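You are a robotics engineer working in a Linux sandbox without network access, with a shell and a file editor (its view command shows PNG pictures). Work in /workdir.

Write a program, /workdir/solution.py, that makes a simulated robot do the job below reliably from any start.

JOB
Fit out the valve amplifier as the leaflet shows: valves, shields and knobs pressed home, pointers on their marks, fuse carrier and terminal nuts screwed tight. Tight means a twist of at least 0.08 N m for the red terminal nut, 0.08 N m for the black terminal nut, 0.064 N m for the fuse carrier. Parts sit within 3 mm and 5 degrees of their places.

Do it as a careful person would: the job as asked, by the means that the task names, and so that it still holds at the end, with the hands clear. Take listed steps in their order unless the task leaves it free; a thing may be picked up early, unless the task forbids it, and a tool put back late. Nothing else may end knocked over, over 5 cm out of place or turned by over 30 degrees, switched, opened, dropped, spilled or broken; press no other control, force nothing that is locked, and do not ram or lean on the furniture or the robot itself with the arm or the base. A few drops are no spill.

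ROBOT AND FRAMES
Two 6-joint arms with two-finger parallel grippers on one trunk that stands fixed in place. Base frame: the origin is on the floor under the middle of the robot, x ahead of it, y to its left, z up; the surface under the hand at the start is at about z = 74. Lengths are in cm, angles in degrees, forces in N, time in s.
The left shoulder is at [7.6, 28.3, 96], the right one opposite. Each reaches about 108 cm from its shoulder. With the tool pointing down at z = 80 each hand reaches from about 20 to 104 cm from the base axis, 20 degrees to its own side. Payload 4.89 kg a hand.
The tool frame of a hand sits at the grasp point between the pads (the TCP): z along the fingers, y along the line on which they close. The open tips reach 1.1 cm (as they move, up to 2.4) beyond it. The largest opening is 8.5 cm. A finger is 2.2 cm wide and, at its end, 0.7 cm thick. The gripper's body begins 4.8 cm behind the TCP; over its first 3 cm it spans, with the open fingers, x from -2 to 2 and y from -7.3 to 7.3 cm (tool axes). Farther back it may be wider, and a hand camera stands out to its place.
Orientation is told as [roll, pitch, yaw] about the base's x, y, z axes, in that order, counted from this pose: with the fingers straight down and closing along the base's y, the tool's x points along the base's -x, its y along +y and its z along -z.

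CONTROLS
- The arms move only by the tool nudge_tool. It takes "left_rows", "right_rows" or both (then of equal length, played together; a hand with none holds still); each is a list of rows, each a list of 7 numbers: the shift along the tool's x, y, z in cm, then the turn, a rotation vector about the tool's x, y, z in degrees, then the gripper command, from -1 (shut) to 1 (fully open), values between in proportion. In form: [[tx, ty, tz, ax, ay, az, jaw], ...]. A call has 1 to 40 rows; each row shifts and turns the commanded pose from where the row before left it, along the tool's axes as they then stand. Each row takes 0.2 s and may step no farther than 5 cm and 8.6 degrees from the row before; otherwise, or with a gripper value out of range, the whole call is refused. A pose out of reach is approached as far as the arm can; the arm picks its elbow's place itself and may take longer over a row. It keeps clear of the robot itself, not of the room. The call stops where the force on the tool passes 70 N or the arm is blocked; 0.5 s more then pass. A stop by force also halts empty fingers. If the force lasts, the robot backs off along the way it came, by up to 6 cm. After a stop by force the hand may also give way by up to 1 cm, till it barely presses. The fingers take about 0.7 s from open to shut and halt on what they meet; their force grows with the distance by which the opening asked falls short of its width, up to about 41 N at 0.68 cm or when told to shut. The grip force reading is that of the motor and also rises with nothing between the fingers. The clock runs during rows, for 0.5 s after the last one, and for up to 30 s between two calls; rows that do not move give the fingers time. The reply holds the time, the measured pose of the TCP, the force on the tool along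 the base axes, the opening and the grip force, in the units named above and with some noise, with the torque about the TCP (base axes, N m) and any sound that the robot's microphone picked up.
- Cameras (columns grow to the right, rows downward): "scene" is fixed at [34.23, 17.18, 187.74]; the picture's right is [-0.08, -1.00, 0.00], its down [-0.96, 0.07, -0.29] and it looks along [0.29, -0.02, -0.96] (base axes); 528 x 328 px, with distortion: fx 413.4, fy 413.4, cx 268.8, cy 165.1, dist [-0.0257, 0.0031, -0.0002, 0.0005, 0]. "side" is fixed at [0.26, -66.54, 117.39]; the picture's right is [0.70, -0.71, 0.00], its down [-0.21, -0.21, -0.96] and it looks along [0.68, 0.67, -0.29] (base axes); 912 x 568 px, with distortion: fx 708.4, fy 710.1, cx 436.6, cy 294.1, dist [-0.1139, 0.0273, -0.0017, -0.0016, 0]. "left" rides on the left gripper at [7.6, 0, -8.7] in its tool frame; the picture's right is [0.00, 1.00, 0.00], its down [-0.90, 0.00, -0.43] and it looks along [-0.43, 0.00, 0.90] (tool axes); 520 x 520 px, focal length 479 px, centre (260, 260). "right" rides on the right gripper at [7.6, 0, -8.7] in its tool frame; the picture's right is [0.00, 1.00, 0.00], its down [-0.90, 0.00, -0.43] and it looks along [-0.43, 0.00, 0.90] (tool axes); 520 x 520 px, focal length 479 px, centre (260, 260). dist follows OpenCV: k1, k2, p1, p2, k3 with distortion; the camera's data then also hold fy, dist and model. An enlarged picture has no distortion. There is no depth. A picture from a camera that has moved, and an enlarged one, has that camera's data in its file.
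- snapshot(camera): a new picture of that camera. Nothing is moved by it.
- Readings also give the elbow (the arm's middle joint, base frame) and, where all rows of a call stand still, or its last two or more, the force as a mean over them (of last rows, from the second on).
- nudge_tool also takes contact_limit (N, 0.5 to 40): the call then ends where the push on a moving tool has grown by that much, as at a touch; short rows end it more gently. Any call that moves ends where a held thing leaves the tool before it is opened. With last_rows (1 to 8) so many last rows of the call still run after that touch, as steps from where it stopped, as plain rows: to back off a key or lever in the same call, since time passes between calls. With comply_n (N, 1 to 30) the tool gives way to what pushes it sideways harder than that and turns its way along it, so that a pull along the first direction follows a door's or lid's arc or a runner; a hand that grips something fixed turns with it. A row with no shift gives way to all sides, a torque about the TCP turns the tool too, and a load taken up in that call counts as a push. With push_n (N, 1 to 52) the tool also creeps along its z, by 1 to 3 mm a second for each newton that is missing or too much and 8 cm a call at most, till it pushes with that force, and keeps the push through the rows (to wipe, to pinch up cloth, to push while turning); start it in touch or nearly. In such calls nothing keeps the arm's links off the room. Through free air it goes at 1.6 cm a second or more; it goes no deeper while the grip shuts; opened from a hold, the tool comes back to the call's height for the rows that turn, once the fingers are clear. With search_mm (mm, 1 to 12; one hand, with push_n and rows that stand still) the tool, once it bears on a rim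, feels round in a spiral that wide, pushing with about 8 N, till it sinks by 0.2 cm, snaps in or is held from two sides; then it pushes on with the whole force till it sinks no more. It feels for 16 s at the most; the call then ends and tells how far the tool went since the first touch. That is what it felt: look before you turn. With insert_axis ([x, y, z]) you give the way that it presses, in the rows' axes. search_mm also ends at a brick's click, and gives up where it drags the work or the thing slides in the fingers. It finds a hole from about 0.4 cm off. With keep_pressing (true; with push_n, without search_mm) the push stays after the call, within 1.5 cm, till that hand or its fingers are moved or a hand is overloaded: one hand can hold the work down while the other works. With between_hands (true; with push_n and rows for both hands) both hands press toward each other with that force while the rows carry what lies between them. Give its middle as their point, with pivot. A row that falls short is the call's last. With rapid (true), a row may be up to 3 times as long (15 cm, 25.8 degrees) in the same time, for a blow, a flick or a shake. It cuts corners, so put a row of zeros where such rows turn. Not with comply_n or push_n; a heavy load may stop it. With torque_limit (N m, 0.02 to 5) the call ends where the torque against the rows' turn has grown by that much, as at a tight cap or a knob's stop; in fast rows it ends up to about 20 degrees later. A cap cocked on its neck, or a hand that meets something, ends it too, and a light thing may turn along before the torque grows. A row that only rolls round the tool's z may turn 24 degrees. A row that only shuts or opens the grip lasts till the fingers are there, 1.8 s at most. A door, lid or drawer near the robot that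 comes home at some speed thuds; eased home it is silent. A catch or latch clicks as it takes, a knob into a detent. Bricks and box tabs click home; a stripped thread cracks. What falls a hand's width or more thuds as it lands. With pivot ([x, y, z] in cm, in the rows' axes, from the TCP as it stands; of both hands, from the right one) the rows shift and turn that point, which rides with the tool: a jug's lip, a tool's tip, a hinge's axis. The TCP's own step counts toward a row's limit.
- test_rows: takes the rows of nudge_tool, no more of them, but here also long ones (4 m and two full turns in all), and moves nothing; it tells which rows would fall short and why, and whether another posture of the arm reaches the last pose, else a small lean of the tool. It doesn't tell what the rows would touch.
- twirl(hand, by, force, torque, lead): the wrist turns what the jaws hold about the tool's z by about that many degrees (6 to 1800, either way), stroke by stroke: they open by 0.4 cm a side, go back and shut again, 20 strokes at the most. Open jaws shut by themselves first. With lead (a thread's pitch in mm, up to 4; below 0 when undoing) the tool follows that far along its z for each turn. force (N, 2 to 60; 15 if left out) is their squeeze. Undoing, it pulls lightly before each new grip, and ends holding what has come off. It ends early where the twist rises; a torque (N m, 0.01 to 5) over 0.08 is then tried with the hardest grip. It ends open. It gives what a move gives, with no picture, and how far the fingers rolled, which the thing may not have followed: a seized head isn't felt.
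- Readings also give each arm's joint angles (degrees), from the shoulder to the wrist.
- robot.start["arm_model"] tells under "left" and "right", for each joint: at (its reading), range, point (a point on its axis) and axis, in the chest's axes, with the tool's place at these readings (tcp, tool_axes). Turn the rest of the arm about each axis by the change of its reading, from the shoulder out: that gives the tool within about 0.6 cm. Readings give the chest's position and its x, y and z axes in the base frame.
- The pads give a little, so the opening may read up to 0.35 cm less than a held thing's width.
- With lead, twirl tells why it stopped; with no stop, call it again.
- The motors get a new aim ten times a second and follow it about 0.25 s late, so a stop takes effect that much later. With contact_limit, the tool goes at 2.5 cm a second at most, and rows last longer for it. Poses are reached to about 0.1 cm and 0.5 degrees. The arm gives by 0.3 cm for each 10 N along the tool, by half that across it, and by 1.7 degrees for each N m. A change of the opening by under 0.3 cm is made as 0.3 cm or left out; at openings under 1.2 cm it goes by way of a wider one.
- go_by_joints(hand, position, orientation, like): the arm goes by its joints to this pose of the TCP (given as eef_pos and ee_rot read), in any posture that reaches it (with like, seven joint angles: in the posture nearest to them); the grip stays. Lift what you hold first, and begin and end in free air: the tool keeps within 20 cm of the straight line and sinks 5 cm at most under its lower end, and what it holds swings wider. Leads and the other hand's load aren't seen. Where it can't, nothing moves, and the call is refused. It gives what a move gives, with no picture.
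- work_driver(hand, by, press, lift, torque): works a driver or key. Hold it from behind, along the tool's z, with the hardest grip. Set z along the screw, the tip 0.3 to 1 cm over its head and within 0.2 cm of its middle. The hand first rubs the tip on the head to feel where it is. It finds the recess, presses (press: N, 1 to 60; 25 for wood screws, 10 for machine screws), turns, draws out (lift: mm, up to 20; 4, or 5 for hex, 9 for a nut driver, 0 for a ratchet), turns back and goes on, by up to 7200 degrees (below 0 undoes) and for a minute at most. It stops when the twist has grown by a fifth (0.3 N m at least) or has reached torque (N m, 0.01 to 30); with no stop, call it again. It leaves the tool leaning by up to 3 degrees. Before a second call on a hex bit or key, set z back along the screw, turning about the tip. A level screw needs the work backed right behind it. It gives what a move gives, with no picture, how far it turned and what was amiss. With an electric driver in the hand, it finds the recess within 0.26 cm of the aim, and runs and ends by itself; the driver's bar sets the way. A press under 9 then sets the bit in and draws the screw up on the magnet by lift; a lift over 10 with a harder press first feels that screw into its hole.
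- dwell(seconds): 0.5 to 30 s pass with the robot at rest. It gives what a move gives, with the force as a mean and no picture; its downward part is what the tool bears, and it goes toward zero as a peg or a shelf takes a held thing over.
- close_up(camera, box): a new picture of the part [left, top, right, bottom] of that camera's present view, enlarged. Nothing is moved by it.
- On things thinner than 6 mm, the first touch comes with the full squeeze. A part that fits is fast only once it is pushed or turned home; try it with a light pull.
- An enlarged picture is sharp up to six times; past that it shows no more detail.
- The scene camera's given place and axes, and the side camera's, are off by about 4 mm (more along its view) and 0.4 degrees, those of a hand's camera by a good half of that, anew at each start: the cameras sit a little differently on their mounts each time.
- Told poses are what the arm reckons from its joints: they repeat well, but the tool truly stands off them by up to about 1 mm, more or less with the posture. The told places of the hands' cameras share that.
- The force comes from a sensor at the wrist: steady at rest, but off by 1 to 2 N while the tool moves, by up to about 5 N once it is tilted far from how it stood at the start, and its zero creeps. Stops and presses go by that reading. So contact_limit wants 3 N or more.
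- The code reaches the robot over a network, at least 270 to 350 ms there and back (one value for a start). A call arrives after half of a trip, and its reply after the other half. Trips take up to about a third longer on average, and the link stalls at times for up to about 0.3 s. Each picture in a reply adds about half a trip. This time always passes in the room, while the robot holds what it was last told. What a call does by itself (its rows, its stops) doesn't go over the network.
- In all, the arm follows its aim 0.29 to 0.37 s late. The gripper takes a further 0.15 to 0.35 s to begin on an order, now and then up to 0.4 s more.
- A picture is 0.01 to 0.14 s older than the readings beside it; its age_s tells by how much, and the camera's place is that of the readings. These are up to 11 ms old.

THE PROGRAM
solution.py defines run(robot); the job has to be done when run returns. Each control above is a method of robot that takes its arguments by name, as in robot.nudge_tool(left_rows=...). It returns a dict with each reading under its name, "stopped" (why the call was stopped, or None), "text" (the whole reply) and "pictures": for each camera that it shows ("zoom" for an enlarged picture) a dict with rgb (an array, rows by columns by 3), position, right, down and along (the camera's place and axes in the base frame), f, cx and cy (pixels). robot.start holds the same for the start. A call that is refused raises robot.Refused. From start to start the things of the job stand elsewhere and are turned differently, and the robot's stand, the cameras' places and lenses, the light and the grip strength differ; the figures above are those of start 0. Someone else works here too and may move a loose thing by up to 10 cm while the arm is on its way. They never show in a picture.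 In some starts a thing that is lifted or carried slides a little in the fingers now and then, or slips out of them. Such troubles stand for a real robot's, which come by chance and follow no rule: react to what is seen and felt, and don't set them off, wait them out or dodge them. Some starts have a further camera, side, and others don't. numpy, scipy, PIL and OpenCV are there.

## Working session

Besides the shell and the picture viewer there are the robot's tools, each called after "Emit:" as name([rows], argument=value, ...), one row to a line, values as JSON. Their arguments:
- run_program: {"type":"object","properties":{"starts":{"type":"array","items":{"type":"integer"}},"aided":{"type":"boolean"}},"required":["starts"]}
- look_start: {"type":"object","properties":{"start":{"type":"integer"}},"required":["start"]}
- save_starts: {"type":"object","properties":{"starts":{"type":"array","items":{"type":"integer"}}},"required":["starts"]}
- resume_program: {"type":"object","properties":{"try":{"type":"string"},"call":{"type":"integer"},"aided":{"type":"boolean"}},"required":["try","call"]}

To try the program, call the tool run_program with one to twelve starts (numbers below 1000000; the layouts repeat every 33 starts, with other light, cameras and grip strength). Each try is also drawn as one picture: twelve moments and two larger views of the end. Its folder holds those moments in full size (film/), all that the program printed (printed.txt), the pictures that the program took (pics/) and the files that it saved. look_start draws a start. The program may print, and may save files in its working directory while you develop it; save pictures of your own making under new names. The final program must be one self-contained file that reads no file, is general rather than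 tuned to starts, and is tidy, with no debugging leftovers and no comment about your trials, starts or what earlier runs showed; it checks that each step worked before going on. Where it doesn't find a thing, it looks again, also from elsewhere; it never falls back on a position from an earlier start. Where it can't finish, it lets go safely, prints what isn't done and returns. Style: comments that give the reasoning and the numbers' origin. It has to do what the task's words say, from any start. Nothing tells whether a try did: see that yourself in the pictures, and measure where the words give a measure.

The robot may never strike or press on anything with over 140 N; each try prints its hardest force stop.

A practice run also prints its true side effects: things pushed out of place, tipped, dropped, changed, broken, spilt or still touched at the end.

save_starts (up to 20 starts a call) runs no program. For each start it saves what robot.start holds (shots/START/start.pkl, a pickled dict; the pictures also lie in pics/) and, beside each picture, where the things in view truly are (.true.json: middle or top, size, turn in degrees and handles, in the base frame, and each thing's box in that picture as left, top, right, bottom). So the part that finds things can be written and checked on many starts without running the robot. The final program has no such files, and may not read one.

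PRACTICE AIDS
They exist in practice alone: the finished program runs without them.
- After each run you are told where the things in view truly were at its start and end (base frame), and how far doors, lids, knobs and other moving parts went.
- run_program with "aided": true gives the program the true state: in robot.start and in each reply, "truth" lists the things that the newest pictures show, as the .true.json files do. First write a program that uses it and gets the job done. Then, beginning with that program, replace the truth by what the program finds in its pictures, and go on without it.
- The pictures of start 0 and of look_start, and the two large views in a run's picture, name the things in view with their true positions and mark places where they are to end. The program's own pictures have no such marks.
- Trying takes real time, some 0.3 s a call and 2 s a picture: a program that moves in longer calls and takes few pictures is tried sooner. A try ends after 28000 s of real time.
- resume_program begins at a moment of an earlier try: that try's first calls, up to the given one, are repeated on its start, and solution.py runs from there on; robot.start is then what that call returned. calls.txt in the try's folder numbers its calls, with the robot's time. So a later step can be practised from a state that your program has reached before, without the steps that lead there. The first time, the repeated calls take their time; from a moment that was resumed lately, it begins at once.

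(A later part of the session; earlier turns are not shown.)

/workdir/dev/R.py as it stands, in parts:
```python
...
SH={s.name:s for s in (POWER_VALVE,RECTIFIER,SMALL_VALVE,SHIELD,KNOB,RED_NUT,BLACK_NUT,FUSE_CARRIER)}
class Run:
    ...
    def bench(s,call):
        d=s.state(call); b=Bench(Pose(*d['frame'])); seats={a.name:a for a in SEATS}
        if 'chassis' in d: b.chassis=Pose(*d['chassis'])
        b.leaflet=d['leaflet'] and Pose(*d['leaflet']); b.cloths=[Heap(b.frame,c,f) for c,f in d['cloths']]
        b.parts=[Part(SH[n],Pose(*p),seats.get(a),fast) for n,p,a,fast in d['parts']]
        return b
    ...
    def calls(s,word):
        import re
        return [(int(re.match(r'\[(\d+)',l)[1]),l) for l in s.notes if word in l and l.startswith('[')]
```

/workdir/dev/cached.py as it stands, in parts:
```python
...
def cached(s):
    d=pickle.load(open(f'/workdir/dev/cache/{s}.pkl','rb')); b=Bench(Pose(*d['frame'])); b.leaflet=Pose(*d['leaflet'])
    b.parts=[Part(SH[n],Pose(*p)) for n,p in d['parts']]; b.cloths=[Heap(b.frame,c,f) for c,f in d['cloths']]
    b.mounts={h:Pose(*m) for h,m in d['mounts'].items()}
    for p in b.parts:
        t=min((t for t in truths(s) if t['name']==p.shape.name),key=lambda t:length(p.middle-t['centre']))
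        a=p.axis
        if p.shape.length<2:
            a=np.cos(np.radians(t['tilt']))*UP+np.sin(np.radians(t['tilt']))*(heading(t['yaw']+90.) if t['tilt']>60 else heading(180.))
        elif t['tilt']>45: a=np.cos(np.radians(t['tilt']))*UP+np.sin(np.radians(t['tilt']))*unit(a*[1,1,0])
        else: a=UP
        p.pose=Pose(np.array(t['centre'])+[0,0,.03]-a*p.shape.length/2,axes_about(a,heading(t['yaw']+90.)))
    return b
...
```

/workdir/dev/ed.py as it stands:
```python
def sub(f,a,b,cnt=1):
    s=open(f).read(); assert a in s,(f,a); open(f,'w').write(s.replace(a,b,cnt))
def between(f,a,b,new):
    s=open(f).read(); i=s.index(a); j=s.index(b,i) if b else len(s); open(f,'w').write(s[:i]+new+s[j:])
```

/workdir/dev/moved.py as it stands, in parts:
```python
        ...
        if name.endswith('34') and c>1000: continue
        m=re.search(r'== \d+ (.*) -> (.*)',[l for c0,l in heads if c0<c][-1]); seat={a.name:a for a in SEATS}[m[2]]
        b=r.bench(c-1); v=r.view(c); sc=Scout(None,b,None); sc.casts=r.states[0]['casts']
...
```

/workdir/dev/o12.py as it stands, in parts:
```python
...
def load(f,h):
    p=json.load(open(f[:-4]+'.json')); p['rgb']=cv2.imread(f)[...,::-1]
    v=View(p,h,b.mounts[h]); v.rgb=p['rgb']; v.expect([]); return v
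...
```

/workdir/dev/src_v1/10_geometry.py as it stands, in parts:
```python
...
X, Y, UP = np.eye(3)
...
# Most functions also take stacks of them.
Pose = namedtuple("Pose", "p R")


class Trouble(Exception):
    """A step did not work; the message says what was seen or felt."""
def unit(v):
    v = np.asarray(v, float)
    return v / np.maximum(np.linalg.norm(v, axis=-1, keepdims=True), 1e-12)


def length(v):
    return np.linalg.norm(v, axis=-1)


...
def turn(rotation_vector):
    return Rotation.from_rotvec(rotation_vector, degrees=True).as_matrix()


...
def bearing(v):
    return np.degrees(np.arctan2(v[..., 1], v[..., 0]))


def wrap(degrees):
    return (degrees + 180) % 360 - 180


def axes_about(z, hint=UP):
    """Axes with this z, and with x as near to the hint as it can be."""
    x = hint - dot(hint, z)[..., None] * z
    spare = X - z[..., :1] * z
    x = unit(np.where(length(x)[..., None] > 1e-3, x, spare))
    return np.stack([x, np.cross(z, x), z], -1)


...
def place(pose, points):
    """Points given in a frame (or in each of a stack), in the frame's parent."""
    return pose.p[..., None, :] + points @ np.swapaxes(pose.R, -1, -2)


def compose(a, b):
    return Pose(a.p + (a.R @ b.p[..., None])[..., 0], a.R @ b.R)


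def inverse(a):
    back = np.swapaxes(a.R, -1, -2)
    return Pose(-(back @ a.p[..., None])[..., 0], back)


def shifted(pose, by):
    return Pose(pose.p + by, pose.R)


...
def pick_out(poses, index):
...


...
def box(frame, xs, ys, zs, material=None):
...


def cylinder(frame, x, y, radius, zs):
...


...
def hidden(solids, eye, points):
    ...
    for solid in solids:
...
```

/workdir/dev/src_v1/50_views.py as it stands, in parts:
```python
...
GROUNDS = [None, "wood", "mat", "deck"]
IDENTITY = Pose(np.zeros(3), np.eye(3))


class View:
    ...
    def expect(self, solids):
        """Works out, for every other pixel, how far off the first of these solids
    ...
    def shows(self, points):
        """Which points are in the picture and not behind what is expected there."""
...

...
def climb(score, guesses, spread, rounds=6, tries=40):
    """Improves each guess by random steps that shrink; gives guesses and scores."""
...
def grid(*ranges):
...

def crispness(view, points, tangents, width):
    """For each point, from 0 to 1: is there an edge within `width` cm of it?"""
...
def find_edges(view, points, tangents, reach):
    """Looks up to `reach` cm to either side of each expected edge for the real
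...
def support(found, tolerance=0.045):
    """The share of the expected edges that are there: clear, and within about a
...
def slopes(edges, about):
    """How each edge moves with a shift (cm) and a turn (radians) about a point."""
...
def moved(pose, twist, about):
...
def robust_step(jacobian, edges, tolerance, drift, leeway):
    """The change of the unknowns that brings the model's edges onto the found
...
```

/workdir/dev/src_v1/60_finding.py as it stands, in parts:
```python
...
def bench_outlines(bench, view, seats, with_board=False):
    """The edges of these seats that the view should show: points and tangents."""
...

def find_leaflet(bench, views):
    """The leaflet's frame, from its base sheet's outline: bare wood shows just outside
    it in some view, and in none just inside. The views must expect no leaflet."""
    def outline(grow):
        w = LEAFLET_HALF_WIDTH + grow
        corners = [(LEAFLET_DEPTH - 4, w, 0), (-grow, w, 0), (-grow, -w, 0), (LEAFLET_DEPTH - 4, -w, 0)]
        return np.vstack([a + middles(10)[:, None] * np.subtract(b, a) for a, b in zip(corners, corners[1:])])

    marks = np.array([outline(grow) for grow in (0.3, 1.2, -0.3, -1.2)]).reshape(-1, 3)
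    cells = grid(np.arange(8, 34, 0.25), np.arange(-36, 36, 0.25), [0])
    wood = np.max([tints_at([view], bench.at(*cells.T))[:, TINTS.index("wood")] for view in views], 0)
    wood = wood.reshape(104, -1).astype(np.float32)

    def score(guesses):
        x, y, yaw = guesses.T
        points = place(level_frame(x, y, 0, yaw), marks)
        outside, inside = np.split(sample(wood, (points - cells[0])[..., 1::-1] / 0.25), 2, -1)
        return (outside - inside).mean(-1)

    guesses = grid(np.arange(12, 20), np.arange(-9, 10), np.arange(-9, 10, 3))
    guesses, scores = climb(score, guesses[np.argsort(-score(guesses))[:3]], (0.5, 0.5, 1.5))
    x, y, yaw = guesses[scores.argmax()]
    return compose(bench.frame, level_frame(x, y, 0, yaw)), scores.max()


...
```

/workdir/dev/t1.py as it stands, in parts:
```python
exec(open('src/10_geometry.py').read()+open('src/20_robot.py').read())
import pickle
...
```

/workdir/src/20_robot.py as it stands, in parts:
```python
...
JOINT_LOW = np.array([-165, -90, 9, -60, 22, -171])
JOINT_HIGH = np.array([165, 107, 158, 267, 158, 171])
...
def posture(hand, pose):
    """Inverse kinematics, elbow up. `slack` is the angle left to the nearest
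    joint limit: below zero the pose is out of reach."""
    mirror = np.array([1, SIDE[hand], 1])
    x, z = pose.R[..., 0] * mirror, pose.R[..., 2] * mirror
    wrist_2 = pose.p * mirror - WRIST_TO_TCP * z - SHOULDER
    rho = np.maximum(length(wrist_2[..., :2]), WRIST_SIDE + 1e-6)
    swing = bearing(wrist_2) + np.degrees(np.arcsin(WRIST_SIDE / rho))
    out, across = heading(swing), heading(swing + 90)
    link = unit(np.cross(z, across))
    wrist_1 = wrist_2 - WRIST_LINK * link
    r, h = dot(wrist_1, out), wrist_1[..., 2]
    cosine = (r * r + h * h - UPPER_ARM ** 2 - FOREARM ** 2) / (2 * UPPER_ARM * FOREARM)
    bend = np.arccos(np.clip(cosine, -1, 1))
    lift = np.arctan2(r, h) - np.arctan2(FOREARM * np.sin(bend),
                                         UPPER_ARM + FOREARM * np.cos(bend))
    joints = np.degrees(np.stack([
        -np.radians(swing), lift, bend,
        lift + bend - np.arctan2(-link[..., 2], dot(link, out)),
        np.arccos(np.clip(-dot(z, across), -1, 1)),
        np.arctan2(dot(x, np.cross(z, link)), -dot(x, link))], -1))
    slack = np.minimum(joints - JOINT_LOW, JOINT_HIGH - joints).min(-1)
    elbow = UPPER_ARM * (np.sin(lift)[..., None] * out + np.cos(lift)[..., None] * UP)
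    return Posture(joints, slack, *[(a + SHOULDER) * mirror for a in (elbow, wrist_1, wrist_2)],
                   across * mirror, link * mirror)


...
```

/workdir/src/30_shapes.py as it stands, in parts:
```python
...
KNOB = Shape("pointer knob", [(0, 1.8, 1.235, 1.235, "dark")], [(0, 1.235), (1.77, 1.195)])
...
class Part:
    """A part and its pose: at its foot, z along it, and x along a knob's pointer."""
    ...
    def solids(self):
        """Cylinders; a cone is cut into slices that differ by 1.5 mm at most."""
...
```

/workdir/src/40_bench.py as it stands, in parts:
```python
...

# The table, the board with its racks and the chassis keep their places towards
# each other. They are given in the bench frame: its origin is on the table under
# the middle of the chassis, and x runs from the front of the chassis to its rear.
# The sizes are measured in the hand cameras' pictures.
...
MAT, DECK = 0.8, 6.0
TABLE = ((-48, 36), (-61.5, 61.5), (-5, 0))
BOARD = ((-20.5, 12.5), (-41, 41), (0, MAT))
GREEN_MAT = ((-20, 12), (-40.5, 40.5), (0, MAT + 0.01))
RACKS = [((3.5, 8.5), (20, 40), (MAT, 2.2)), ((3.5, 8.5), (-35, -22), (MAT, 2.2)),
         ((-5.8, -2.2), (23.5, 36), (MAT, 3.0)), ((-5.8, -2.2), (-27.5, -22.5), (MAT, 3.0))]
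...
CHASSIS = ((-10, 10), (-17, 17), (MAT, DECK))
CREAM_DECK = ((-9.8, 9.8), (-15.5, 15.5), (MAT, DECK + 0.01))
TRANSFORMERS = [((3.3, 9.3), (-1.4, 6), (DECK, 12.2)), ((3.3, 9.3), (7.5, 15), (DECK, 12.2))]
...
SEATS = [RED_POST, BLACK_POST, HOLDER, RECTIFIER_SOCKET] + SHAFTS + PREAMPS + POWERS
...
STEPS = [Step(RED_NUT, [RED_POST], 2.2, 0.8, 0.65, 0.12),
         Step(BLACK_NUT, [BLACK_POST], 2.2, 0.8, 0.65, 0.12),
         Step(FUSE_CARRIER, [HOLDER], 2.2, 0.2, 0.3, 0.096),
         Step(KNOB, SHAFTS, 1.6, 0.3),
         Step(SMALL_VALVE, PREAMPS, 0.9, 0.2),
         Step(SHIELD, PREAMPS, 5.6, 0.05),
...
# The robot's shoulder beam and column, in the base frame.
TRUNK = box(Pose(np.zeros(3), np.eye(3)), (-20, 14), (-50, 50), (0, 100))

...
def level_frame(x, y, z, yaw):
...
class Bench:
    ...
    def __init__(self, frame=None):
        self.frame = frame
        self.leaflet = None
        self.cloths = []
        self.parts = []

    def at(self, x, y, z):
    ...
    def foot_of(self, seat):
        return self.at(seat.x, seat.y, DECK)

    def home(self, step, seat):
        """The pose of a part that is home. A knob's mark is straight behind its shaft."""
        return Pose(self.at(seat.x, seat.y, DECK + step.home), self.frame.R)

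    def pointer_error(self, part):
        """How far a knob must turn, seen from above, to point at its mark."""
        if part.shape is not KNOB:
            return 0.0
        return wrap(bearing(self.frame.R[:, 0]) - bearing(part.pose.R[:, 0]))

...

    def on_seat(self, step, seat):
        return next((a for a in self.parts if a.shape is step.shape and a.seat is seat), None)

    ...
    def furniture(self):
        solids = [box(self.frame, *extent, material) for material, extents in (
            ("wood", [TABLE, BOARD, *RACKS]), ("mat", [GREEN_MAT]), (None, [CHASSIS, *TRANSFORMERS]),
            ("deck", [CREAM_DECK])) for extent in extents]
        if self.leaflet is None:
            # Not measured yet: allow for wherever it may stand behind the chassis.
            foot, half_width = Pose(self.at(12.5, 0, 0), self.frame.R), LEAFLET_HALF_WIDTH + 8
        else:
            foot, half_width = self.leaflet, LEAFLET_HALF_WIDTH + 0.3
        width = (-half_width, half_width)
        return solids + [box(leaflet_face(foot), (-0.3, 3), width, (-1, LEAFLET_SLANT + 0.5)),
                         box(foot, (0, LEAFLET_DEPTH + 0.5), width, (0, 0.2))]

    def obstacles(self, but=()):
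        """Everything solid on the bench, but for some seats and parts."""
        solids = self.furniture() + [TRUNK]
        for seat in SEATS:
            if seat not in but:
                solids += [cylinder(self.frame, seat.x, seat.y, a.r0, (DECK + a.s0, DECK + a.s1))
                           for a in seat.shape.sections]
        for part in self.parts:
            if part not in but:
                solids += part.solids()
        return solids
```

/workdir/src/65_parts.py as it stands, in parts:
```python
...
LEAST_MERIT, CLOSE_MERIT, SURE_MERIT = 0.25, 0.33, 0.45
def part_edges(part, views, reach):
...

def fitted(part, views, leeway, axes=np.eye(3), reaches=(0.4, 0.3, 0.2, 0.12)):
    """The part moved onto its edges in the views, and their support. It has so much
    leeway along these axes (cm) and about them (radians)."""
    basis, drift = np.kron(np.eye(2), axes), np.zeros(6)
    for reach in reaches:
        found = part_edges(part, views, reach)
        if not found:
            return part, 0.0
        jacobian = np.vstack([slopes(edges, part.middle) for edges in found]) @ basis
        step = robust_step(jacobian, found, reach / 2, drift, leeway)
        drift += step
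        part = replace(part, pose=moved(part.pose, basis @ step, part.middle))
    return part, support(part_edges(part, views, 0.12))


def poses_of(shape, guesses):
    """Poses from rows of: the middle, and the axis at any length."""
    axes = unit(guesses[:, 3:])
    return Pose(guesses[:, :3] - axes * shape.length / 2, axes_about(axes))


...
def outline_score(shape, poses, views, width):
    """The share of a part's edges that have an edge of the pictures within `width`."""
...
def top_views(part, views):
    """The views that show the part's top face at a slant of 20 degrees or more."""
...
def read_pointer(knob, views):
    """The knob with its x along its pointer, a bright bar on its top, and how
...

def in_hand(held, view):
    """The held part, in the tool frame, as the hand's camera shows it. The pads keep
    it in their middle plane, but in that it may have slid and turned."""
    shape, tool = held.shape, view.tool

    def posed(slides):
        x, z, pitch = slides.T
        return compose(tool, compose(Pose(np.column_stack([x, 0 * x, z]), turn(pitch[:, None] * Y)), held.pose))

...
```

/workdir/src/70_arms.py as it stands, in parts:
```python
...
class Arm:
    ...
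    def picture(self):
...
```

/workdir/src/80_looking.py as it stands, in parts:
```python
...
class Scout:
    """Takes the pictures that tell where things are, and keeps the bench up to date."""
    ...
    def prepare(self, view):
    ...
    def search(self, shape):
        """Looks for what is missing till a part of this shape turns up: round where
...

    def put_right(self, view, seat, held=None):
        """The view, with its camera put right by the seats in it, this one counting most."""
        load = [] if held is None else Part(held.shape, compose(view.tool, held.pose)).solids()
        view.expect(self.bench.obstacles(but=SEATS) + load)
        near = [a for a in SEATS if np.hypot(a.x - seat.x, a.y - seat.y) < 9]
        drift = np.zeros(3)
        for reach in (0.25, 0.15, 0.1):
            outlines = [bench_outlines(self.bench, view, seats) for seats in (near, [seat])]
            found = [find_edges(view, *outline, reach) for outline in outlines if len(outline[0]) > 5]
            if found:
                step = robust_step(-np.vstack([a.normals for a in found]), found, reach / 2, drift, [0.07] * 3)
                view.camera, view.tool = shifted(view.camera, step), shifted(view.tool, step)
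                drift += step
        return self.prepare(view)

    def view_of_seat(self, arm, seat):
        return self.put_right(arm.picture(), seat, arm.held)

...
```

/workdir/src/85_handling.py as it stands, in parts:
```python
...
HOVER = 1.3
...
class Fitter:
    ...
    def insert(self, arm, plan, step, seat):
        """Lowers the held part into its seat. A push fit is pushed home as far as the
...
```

```bash
cd /workdir; cp -r src dev/src_v2; cat > /tmp/p1.py <<'E'
import sys; sys.path.insert(0,'/workdir/dev')
from ed import *
# geometry
sub('src/10_geometry.py','''Pose = namedtuple("Pose", "p R")
''','''Pose = namedtuple("Pose", "p R")
IDENTITY = Pose(np.zeros(3), np.eye(3))
''')
sub('src/50_views.py','IDENTITY = Pose(np.zeros(3), np.eye(3))\n','')
sub('src/40_bench.py','TRUNK = box(Pose(np.zeros(3), np.eye(3)), ','TRUNK = box(IDENTITY, ')
# wrist guard
sub('src/20_robot.py','''    slack = np.minimum(joints - JOINT_LOW, JOINT_HIGH - joints).min(-1)
''','''    slack = np.minimum(joints - JOINT_LOW, JOINT_HIGH - joints).min(-1)
    # With its broad side to the wrist, the gripper meets that 17 degrees sooner.
    slack = np.minimum(slack, JOINT_HIGH[4] - 17 * np.sin(np.radians(joints[..., 5])) ** 2 - joints[..., 4])
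''')
# chassis
f='src/40_bench.py'
sub(f,'''# The table, the board with its racks and the chassis keep their places towards
# each other. They are given in the bench frame: its origin is on the table under
''','''# The table, the board with its racks and the chassis start in the same places towards
# each other. They are given in the bench frame: its origin is on the table under
''')
sub(f,'''        self.leaflet = None
        self.cloths = []
        self.parts = []
''','''        self.dragged = IDENTITY  # how far the chassis, which stands loose, has shifted since
        self.leaflet = None
        self.cloths = []
        self.parts = []

    @property
    def chassis(self):
        return compose(self.frame, self.dragged)

    def drag_chassis(self, by):
        """Notes a shift of the chassis, along its own axes, with all that is on it."""
        back = inverse(self.chassis)
        self.dragged = compose(self.dragged, by)
        for part in self.parts:
            if part.seat:
                part.pose = compose(compose(self.chassis, back), part.pose)
''')
sub(f,'''        return self.at(seat.x, seat.y, DECK)
''','''        return self.chassis.p + self.chassis.R @ (seat.x, seat.y, DECK)
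''')
sub(f,'''        return Pose(self.at(seat.x, seat.y, DECK + step.home), self.frame.R)''','''        return Pose(self.foot_of(seat) + step.home * UP, self.chassis.R)''')
sub(f,'''wrap(bearing(self.frame.R[:, 0]) - bearing(part''','''wrap(bearing(self.chassis.R[:, 0]) - bearing(part''')
sub(f,'''        solids = [box(self.frame, *extent, material) for material, extents in (
            ("wood", [TABLE, BOARD, *RACKS]), ("mat", [GREEN_MAT]), (None, [CHASSIS, *TRANSFORMERS]),
            ("deck", [CREAM_DECK])) for extent in extents]
''','''        solids = [box(frame, *extent, material) for frame, material, extents in (
            (self.frame, "wood", [TABLE, BOARD, *RACKS]), (self.frame, "mat", [GREEN_MAT]),
            (self.chassis, None, [CHASSIS, *TRANSFORMERS]), (self.chassis, "deck", [CREAM_DECK]))
            for extent in extents]
''')
sub(f,'cylinder(self.frame, seat.x, seat.y, a.r0','cylinder(self.chassis, seat.x, seat.y, a.r0')
f='src/60_finding.py'
sub(f,'''def find_leaflet(bench, views):''','''def find_drag(bench, view):
    """The shift of the chassis that lays its seats best on the picture's edges, and their
    support. It is sought within 3 cm, which is half the distance between like seats."""
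    points, tangents = bench_outlines(bench, view, SEATS)
    points, tangents = place(inverse(bench.chassis), points), tangents @ bench.chassis.R

    def outline(guesses):
        x, y, yaw = guesses.T
        frame = compose(bench.chassis, level_frame(x, y, 0, yaw))
        return place(frame, points), tangents @ np.swapaxes(frame.R, -1, -2)

    def score(guesses, width=0.08):
        return crispness(view, *outline(guesses), width).mean(-1)

    steps = np.arange(-3, 3.1, 0.3)
    guesses = grid(steps, steps, np.arange(-9, 10, 1.5))
    guesses = guesses[np.argsort(-np.concatenate([score(a, 0.2) for a in np.split(guesses, 21)]))[:12]]
    guesses, scores = climb(score, guesses, (0.2, 0.2, 1), rounds=8)
    x, y, yaw = best = guesses[scores.argmax()]
    return level_frame(x, y, 0, yaw), support([find_edges(view, *outline(best), 0.12)])


def find_leaflet(bench, views):''')
f='src/65_parts.py'
between(f,'def fitted(','def poses_of(','''def fitted(part, views, leeway, axes=np.eye(3), reaches=(0.4, 0.3, 0.2, 0.12), pivot=0.5):
    """The part moved onto its edges in the views, and their support. It has so much leeway
    along these axes (cm) and about them (radians), at this share of its length."""
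    basis, drift = np.kron(np.eye(2), axes), np.zeros(6)
    for reach in reaches:
        found, about = part_edges(part, views, reach), part.pose.p + pivot * (part.top - part.pose.p)
        if not found:
            return part, 0.0
        jacobian = np.vstack([slopes(edges, about) for edges in found]) @ basis
        step = robust_step(jacobian, found, reach / 2, drift, leeway)
        drift += step
        part = replace(part, pose=moved(part.pose, basis @ step, about))
    return part, support(part_edges(part, views, 0.12))


''')
between(f,'def in_hand(',None,'''def in_hand(held, views):
    """The held part, in the tool frame, as the views show it; the first is its own hand's.
    The pads keep it in their middle plane, but in that it may have slid and turned."""
    shape, tool = held.shape, views[0].tool

    def posed(slides):
        x, z, pitch = slides.T
        turned = turn(pitch[:, None] * Y)
        slid = Pose(np.column_stack([x, 0 * x, z]) + held.middle - turned @ held.middle, turned)
        return compose(tool, compose(slid, held.pose))

    def score(slides):
        return outline_score(shape, posed(slides), views, 0.12) - 0.03 * length(slides * [1, 1, 0.1])

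    slides = grid(*[np.linspace(-1.5, 1.5, 11)] * 2, np.linspace(-24, 24, 7))
    slides, _ = climb(score, slides[np.argsort(-score(slides))[:4]], (0.15, 0.15, 4), rounds=4, tries=20)
    # The part counts as where it was gripped, within a millimetre, unless another
    # place suits clearly better.
    part, edges = fitted(Part(shape, compose(tool, held.pose)), views,
                         [0.08, 0.08, 0.08, 0.01, 0.04, 0.01], tool.R, (0.2, 0.15, 0.1))
    edges += 0.05
    for pose in zip(*posed(slides)):
        other, its_edges = fitted(Part(shape, Pose(*pose)), views,
                                  [0.3, 0.08, 0.3, 0.01, 0.15, 0.01], tool.R, (0.2, 0.15, 0.1))
        if its_edges > edges:
            part, edges = other, its_edges
    if edges < LEAST_MERIT:
        raise Trouble(f"the {shape.name} can't be made out between the fingers")
    if shape is KNOB:
        part = read_pointer(part, views[:1])[0]
    return Part(shape, compose(inverse(tool), part.pose))


def bareness(bench, part, seat, views):
    """How clearly those edges show that a part on this seat would hide."""
    found = []
    for view in views:
        under = [Part(seat.shape, Pose(bench.foot_of(seat), bench.chassis.R))]
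        under += [a for a in bench.parts if a.seat is seat and a.shape is not part.shape]
        points, tangents, seen = under[-1].shape.edges(under[-1].pose.p, UP, view.camera.p)
        seen &= view.shows(points) & hidden(part.solids(), view.camera.p, points + 0.1 * UP)
        if seen.sum() > 5:
            found.append(find_edges(view, points[seen], tangents[seen], 0.12))
    return support(found)


def seen_on_seat(bench, step, seat, views):
    """The step's part as the views show it on this seat, and its edges' support. From above
    its height shows poorly, so it counts as home unless another height suits clearly better."""
    home, shape = bench.home(step, seat), step.shape

    def posed(guesses):
        axes = unit(np.column_stack([np.radians(guesses[:, :2]), np.ones(len(guesses))]))
        return Pose(home.p + guesses[:, 2:] * UP, axes_about(axes, home.R[:, 0]))

    # Only a tall part can lean by much: its foot has a little play in the seat.
    leans = np.arange(-6, 7, 1.5) if shape.length > 5 else [0]
    best, most = None, -1
    for height in np.arange(0, step.rim - step.home + 0.2, 0.25):
        guesses = posed(grid(leans, leans, [height]))
        guess = Part(shape, pick_out(guesses, outline_score(shape, guesses, views, 0.1).argmax()))
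        part, edges = fitted(guess, views, [0.05, 0.05, 0.15 if height else 0.08, 0.03, 0.03, 0.01],
                             reaches=(0.2, 0.15, 0.1), pivot=0.1)
        if edges - 0.05 * (height > 0) > most:
            best, most = (part, edges), edges - 0.05 * (height > 0)
    part, edges = best
    if shape is KNOB and top_views(part, views):
        part = read_pointer(part, top_views(part, views))[0]
    return part, edges
''')
f='src/80_looking.py'
between(f,'    def put_right(','    def view_of_seat(','''    def put_right(self, view, seat, load=()):
        """The view, with its camera put right by the seats in it, this one counting most.
        If they are clearly somewhere else, it is the chassis that has shifted."""
        bench = self.bench
        view.expect(bench.obstacles(but=SEATS) + list(load))
        outline = bench_outlines(bench, view, SEATS)
        if len(outline[0]) > 50 and support([find_edges(view, *outline, 0.25)], 0.1) < 0.45:
            drag, edges = find_drag(bench, view)
            if edges > 0.45 and length(compose(bench.chassis, drag).p - bench.chassis.p) > 0.2:
                bench.drag_chassis(drag)
                view.expect(bench.obstacles(but=SEATS) + list(load))
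        near = [a for a in SEATS if np.hypot(a.x - seat.x, a.y - seat.y) < 9]
        drift = np.zeros(3)
        for reach in (0.25, 0.15, 0.1):
            outlines = [bench_outlines(bench, view, seats) for seats in (near, [seat])]
            found = [find_edges(view, *outline, reach) for outline in outlines if len(outline[0]) > 5]
            if found:
                step = robust_step(-np.vstack([a.normals for a in found]), found, reach / 2, drift, [0.07] * 3)
                view.camera, view.tool = shifted(view.camera, step), shifted(view.tool, step)
                drift += step
        return self.prepare(view)

''')
sub(f,'''        return self.put_right(arm.picture(), seat, arm.held)''','''        return self.put_right(arm.picture(), seat, arm.load())''')
E
python /tmp/p1.py; sed -i "s/if 'chassis' in d: b.chassis=Pose(\*d\['chassis'\])/if 'dragged' in d: b.dragged=Pose(*d['dragged'])/" dev/R.py
cd dev; cat > moved2.py <<'E'
from R import *
import re
_fd=find_drag
def fd(b,v):
    t=time.time(); r=_fd(b,v); print(f'  call {v.call} drag',r[0].p[:2],'%.1f'%bearing(r[0].R[:,0]),'edges %.2f'%r[1],'%.1fs'%(time.time()-t)); return r
Scout.put_right.__globals__['find_drag']=fd
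for name in sys.argv[1:]:
    r=Run(name); heads=r.calls('== '); dragged=IDENTITY; print(name)
    for c,l in sorted(r.calls('on_seat(')+r.calls('in_hand')):
        if name.endswith('34') and c>1000: continue
        m=re.search(r'== \d+ (.*) -> (.*)',[l for c0,l in heads if c0<c][-1]); seat={a.name:a for a in SEATS}[m[2]]
        b=r.bench(c-1); b.drag_chassis(dragged); v=r.view(c); sc=Scout(None,b,None); sc.casts=r.states[0]['casts']
        step=[s for s in STEPS if s.shape is SH[m[1]]][0]
        home=b.home(step,seat)
        if 'in_hand' in l: home=shifted(home,(step.rim-step.home+HOVER)*UP)
        sc.put_right(v,seat,Part(step.shape,home).solids())
        if b.dragged is not dragged and length(b.dragged.p-dragged.p)>0: print('   -> now',b.dragged.p[:2],'%.1f'%bearing(b.dragged.R[:,0]))
        dragged=b.dragged
E
python moved2.py 015_start3{4,6,7,8,9} 015_start4{2,3,8,9} 015_start5{1,2} 015_start64
```

```text
015_start34
  call 353 drag [-0.62  0.55] 2.7 edges 0.65 0.1s
   -> now [-0.62  0.55] 2.7
  call 357 drag [-0.22 -0.11] -0.0 edges 0.71 0.4s
   -> now [-0.83  0.43] 2.7
  call 714 drag [ 0.12 -0.03] 0.3 edges 0.66 0.1s
  call 718 drag [ 0.1  -0.02] 0.8 edges 0.63 0.1s
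  call 722 drag [ 0.09 -0.06] 0.9 edges 0.55 0.1s
  call 724 drag [ 0.11 -0.02] 0.6 edges 0.60 0.1s
  call 728 drag [ 0.1  -0.04] 0.5 edges 0.56 0.1s
  call 878 drag [ 0.24 -0.  ] 0.3 edges 0.69 0.5s
   -> now [-0.59  0.44] 3.0
015_start36
  call 300 drag [0.11 0.17] -0.5 edges 0.62 0.1s
   -> now [0.11 0.17] -0.5
015_start37
015_start38
  call 433 drag [-0.13  0.28] 0.2 edges 0.54 0.1s
   -> now [-0.13  0.28] 0.2
015_start39
015_start42
015_start43
015_start48
015_start49
015_start51
015_start52
  call 370 drag [0.28 0.08] 0.0 edges 0.56 0.1s
   -> now [0.28 0.08] 0.0
  call 385 drag [-0.15 -0.05] -0.4 edges 0.53 0.2s
015_start64
  call 272 drag [ 2.2  -0.46] 9.6 edges 0.36 0.3s
  call 280 drag [-1.03 -0.57] -3.8 edges 0.37 0.1s
  call 436 drag [0.23 0.13] -0.6 edges 0.48 0.1s
   -> now [0.23 0.13] -0.6
```

```bash
cd /workdir && ls && wc -l src/* && cat src/10_geometry.py src/20_robot.py
```

```text
dev
pics
runs
shots
solution.py
src
start0
view
   200 src/10_geometry.py
   133 src/20_robot.py
   156 src/30_shapes.py
   176 src/40_bench.py
   173 src/50_views.py
    54 src/55_colours.py
   197 src/60_finding.py
   325 src/65_parts.py
   264 src/70_arms.py
   248 src/75_plans.py
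   212 src/80_looking.py
   155 src/85_handling.py
   131 src/90_job.py
  2424 total
from collections import namedtuple
from dataclasses import dataclass, field, replace
from functools import lru_cache
import itertools

import cv2
import numpy as np
from scipy import ndimage
from scipy.spatial.transform import Rotation

# ----------------------------------------------------------------------------
# Geometry (cm and degrees throughout)
# ----------------------------------------------------------------------------

X, Y, UP = np.eye(3)
HANDS = ("left", "right")
SIDE = {"left": 1.0, "right": -1.0}

# A pose is a position p and a matrix R whose columns are the frame's axes.
# Most functions also take stacks of them.
Pose = namedtuple("Pose", "p R")
IDENTITY = Pose(np.zeros(3), np.eye(3))


class Trouble(Exception):
    """A step did not work; the message says what was seen or felt."""


def unit(v):
    v = np.asarray(v, float)
    return v / np.maximum(np.linalg.norm(v, axis=-1, keepdims=True), 1e-12)


def length(v):
    return np.linalg.norm(v, axis=-1)


def dot(a, b):
    return np.sum(a * b, axis=-1)


def turn(rotation_vector):
    return Rotation.from_rotvec(rotation_vector, degrees=True).as_matrix()


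def turn_between(Ra, Rb):
    """The rotation vector from axes Ra to axes Rb, along the axes Ra."""
    return Rotation.from_matrix(np.swapaxes(Ra, -1, -2) @ Rb).as_rotvec(degrees=True)


def angle(a, b):
    return np.degrees(np.arccos(np.clip(dot(unit(a), unit(b)), -1, 1)))


def heading(degrees):
    a = np.radians(degrees)
    return np.stack([np.cos(a), np.sin(a), np.zeros_like(a)], -1)


def bearing(v):
    return np.degrees(np.arctan2(v[..., 1], v[..., 0]))


def wrap(degrees):
    return (degrees + 180) % 360 - 180


def axes_about(z, hint=UP):
    """Axes with this z, and with x as near to the hint as it can be."""
    x = hint - dot(hint, z)[..., None] * z
    spare = X - z[..., :1] * z
    x = unit(np.where(length(x)[..., None] > 1e-3, x, spare))
    return np.stack([x, np.cross(z, x), z], -1)


def tool_axes(roll, pitch, yaw):
    """The tool's axes for an orientation as the robot tells it."""
    lean = Rotation.from_euler("xyz", [roll, pitch, yaw], degrees=True).as_matrix()
    return lean @ np.diag([-1.0, 1.0, -1.0])


def place(pose, points):
    """Points given in a frame (or in each of a stack), in the frame's parent."""
    return pose.p[..., None, :] + points @ np.swapaxes(pose.R, -1, -2)


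def compose(a, b):
    return Pose(a.p + (a.R @ b.p[..., None])[..., 0], a.R @ b.R)


def inverse(a):
    back = np.swapaxes(a.R, -1, -2)
    return Pose(-(back @ a.p[..., None])[..., 0], back)


def shifted(pose, by):
    return Pose(pose.p + by, pose.R)


def swung(pose, axis, about):
    """The pose turned about a point, the shortest way, till its z is this axis."""
    R = turn(angle(pose.R[:, 2], axis) * unit(np.cross(pose.R[:, 2], axis)))
    return Pose(about + R @ (pose.p - about), R @ pose.R)


def pick_out(poses, index):
    return Pose(poses.p[index], poses.R[index])


def stack(poses):
    return Pose(np.array([a.p for a in poses]), np.array([a.R for a in poses]))


@dataclass
class Solid:
    """A box, or a cylinder about its z, with its half sizes."""
    pose: Pose
    half: np.ndarray
    round: bool = False
    material: str = None

    def distance(self, points):
        """Signed distance from the surface."""
        q = np.abs((points - self.pose.p) @ self.pose.R)
        if self.round:
            q = [np.hypot(q[..., 0], q[..., 1]) - self.half[0], q[..., 2] - self.half[2]]
        else:
            q = [q[..., k] - self.half[k] for k in range(3)]
        outside = np.sqrt(sum(np.maximum(a, 0) ** 2 for a in q))
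        return outside + np.minimum(np.maximum.reduce(q), 0)

    def corners(self):
        return place(self.pose, self.half * np.array(list(itertools.product((-1, 1), repeat=3))))

    def entry(self, eye, rays):
        """At what multiple of its length each ray from the eye meets this solid."""
        o = (eye - self.pose.p) @ self.pose.R
        d = rays @ self.pose.R
        d = np.where(np.abs(d) < 1e-9, 1e-9, d)
        a, b = (-self.half - o) / d, (self.half - o) / d
        enter, leave = np.minimum(a, b).max(-1), np.maximum(a, b).min(-1)
        if self.round:
            dd = d[..., 0] ** 2 + d[..., 1] ** 2
            middle = -(d[..., 0] * o[0] + d[..., 1] * o[1]) / dd
            square = middle ** 2 - (o[0] ** 2 + o[1] ** 2 - self.half[0] ** 2) / dd
            half_chord = np.sqrt(np.maximum(square, 0))
            enter = np.maximum(enter, middle - half_chord)
            leave = np.minimum(leave, middle + half_chord)
        return np.where((enter < leave) & (leave > 0), enter, np.inf)


class Heap:
    """A soft thing, given by the 1 cm cubes that it fills."""

    def __init__(self, frame, corner, filled):
        self.frame, self.corner = frame, corner
        self.field = ndimage.distance_transform_edt(~filled) - ndimage.distance_transform_edt(filled)
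        self.field -= 0.5 * np.sign(self.field)
        ends = box(frame, *np.column_stack([corner, corner + filled.shape]))
        self.pose, self.half = ends.pose, ends.half

    def distance(self, points):
        cells = (points - self.frame.p) @ self.frame.R - self.corner
        return ndimage.map_coordinates(self.field, cells.T, order=1, mode="nearest")


def box(frame, xs, ys, zs, material=None):
    low, high = np.array([xs, ys, zs], float).T
    return Solid(Pose(place(frame, (low + high)[None] / 2)[0], frame.R), (high - low) / 2,
                 material=material)


def cylinder(frame, x, y, radius, zs):
    solid = box(frame, (x - radius, x + radius), (y - radius, y + radius), zs)
    return replace(solid, round=True)


def clearance(solids, centres, radii):
    """Per row of spheres, the least gap to any solid (3 cm counts as far)."""
    gap = np.full(centres.shape[:-1], 3.0)
    flat = centres.reshape(-1, 3)
    radii = np.broadcast_to(radii, gap.shape).ravel()
    gap = gap.ravel()
    for solid in solids:
        extent = np.abs(solid.pose.R) @ solid.half + 3.0
        near = np.nonzero(np.abs(flat[:, 2] - solid.pose.p[2]) < extent[2] + radii)[0]
        for k in (0, 1):
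            near = near[np.abs(flat[near, k] - solid.pose.p[k]) < extent[k] + radii[near]]
        if len(near):
            gap[near] = np.minimum(gap[near], solid.distance(flat[near]) - radii[near])
    return gap.reshape(centres.shape[:-1]).min(-1)


def hidden(solids, eye, points):
    behind = np.zeros(points.shape[:-1], bool)
    for solid in solids:
        behind |= solid.entry(eye, points - eye) < 1
    return behind


# ----------------------------------------------------------------------------
# The robot's shape and kinematics
# ----------------------------------------------------------------------------

# Link lengths, read off robot.start["arm_model"] with all joints at zero. The
# right arm is the mirror image of the left.
SHOULDER = np.array([6.0, 42.0, 96.0])
UPPER_ARM, FOREARM, WRIST_SIDE, WRIST_LINK, WRIST_TO_TCP = 42.5, 39.2, 13.4, 10.0, 24.2
# The joints' ranges less a few degrees. The elbow stays bent and the fifth joint
# away from 0 and 180, where the arm is singular.
JOINT_LOW = np.array([-165, -90, 9, -60, 22, -171])
JOINT_HIGH = np.array([165, 107, 158, 267, 158, 171])

FULL_OPENING = 8.5
# The hand camera in the tool frame; its axes are right, down and along.
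CAMERA = Pose(np.array([7.6, 0, -8.7]),
              np.array([[0, -0.9025, -0.4307], [1, 0, 0], [0, -0.4307, 0.9025]]))
PAD_HALF_WIDTH, PAD_LENGTH, PAD_THICKNESS = 1.1, 3.75, 0.7

Posture = namedtuple("Posture", "joints slack elbow wrist_1 wrist_2 across link")


def posture(hand, pose):
    """Inverse kinematics, elbow up. `slack` is the angle left to the nearest
    joint limit: below zero the pose is out of reach."""
    mirror = np.array([1, SIDE[hand], 1])
    x, z = pose.R[..., 0] * mirror, pose.R[..., 2] * mirror
    wrist_2 = pose.p * mirror - WRIST_TO_TCP * z - SHOULDER
    rho = np.maximum(length(wrist_2[..., :2]), WRIST_SIDE + 1e-6)
    swing = bearing(wrist_2) + np.degrees(np.arcsin(WRIST_SIDE / rho))
    out, across = heading(swing), heading(swing + 90)
    link = unit(np.cross(z, across))
    wrist_1 = wrist_2 - WRIST_LINK * link
    r, h = dot(wrist_1, out), wrist_1[..., 2]
    cosine = (r * r + h * h - UPPER_ARM ** 2 - FOREARM ** 2) / (2 * UPPER_ARM * FOREARM)
    bend = np.arccos(np.clip(cosine, -1, 1))
    lift = np.arctan2(r, h) - np.arctan2(FOREARM * np.sin(bend),
                                         UPPER_ARM + FOREARM * np.cos(bend))
    joints = np.degrees(np.stack([
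        -np.radians(swing), lift, bend,
        lift + bend - np.arctan2(-link[..., 2], dot(link, out)),
        np.arccos(np.clip(-dot(z, across), -1, 1)),
        np.arctan2(dot(x, np.cross(z, link)), -dot(x, link))], -1))
    slack = np.minimum(joints - JOINT_LOW, JOINT_HIGH - joints).min(-1)
    # With its broad side to the wrist, the gripper meets that 17 degrees sooner.
    slack = np.minimum(slack, JOINT_HIGH[4] - 17 * np.sin(np.radians(joints[..., 5])) ** 2 - joints[..., 4])
    elbow = UPPER_ARM * (np.sin(lift)[..., None] * out + np.cos(lift)[..., None] * UP)
    return Posture(joints, slack, *[(a + SHOULDER) * mirror for a in (elbow, wrist_1, wrist_2)],
                   across * mirror, link * mirror)


def tool_pose(hand, joints):
    """Forward kinematics, the inverse of `posture`."""
    mirror = np.array([1, SIDE[hand], 1])
    out, across = heading(-joints[..., 0]), heading(90 - joints[..., 0])
    _, lift, bend, q4, q5, q6 = np.radians(np.moveaxis(joints, -1, 0))[..., None]
    link = np.cos(lift + bend - q4) * out - np.sin(lift + bend - q4) * UP
    z = np.sin(q5) * np.cross(across, link) - np.cos(q5) * across
    x = np.sin(q6) * np.cross(z, link) - np.cos(q6) * link
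    p = SHOULDER - WRIST_SIDE * across + WRIST_LINK * link + WRIST_TO_TCP * z
    for reach, lean in ((UPPER_ARM, lift), (FOREARM, lift + bend)):
        p = p + reach * (np.sin(lean) * out + np.cos(lean) * UP)
    x, z = x * mirror, z * mirror
    return Pose(p * mirror, np.stack([x, np.cross(z, x), z], -1))


def arm_spheres(hand, pose):
    """Spheres round the elbow, forearm and wrist housings: centres and radii."""
    a = posture(hand, pose)
    forearm_end = a.wrist_1 + (WRIST_SIDE - 0.7) * a.across
    centres = [a.elbow + k * (forearm_end - a.elbow) for k in np.linspace(0, 1, 6)]
    centres += [a.wrist_1 + 5 * a.across, a.wrist_1, a.wrist_1 - 2 * a.link, a.wrist_2,
                a.wrist_2 - 2 * pose.R[..., 2]]
    return np.stack(centres, -2), np.array([7.5, 5.5, 5, 5, 5, 5.5, 5, 5, 5, 5, 5])


def tip_reach(opening):
    """How far the tips reach beyond the TCP: the fingers swing on 5.7 cm links,
    from 1.1 cm when open to 2.4 cm when nearly shut."""
    sideways = 3.72 - (FULL_OPENING - opening) / 2
    return np.sqrt(5.7 ** 2 - sideways ** 2) - 3.24


def hand_spheres(opening):
    """Spheres that fill the hand, in the tool frame: centres and radii. The
    sizes are the data sheet's, and the rest is taken from a side view."""
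    y, tip = opening / 2, tip_reach(opening)
    finger = [(x, y + t, tip, 0) for x in (-1.05, 1.05) for t in (0, PAD_THICKNESS)]
    finger += [(x, y + 0.35, tip - d, 0.35) for x in (-0.75, 0, 0.75) for d in (0.35, 1.1)]
    finger += [(x, y + 0.35, tip - d, 0.35) for x in (-0.75, 0.75) for d in (1.9, 2.7, 3.4)]
    finger += [(x, y + 0.95, tip - d, 0.38) for x in (-0.55, 0.55) for d in (0.95, 2, 3)]
    for x in (-0.9, 0.9):
        finger += [(x, y + 0.9, tip - 4.5, 0.85), (x, y + 2.0, tip - 4.9, 0.8),
                   (x, y / 2 + 4.0, tip - 6.9, 1.0), (x, y / 4 + 5.3, tip - 9.2, 1.1),
                   (x, y / 2 + 1.1, tip - 6.8, 0.9)]
    body = [(x, side, -6.0, 1.2) for x in (-0.8, 0.8) for side in (-1.2, 1.2)]
    # The gripper's base is 10.5 cm across from 8 cm behind the TCP on.
    body += [(4.35 * np.cos(a), 4.35 * np.sin(a), -8.9, 0.95) for a in np.arange(16) * np.pi / 8]
    body += [(0, 0, -13, 5.3), (0, 0, -17, 4.5), (0, 0, -20, 4.0)]
    body += [(6.2, 0, -11.4, 1.1), (8.1, -0.4, -9.9, 1.75), (8.1, 0.4, -9.9, 1.75)]
    spheres = np.array(finger + [(x, -side, z, r) for x, side, z, r in finger] + body)
    return spheres[:, :3], spheres[:, 3]


def finger_solids(tool, opening):
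    """The fingers as boxes, to tell what they hide from the hand's camera."""
    y, tip = opening / 2, tip_reach(opening)
    solids = []
    for side in (-1, 1):
        for half, near, far, zs in ((1.15, 0.0, 0.75, (tip - 4.0, tip + 0.05)),
                                    (1.05, 0.6, 1.45, (tip - 4.0, tip - 0.5)),
                                    (2.0, -0.1, 3.5, (-9.0, tip - 3.9))):
            solids.append(box(tool, (-half, half), sorted((side * (y + near), side * (y + far))), zs))
    return solids


def rod(start, end, radius):
    frame = Pose(start, axes_about(unit(end - start)))
    return cylinder(frame, 0, 0, radius, (0, length(end - start)))


def arm_solids(hand, pose, opening):
    """One arm and its hand, as obstacles to the other arm and to its view."""
    a = posture(hand, pose)
    forearm_end = a.wrist_1 + WRIST_SIDE * a.across
    z = pose.R[:, 2]
    return [rod(SHOULDER * [1, SIDE[hand], 1], a.elbow, 9.0),
            rod(a.elbow - 7 * unit(forearm_end - a.elbow), forearm_end, 6.5),
            rod(forearm_end + 5 * a.across, a.wrist_1 - 5 * a.across, 5.5),
            rod(a.wrist_1 - 6 * a.link, a.wrist_2 + 5 * a.link, 5.0),
            rod(a.wrist_2 - 6 * z, pose.p - 8 * z, 5.0),
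            box(pose, (-2, 2), (-7, 7), (-9.5, -4.8)),
            box(pose, (2, 10), (-2.2, 2.2), (-12.5, -8))] + finger_solids(pose, opening)
```

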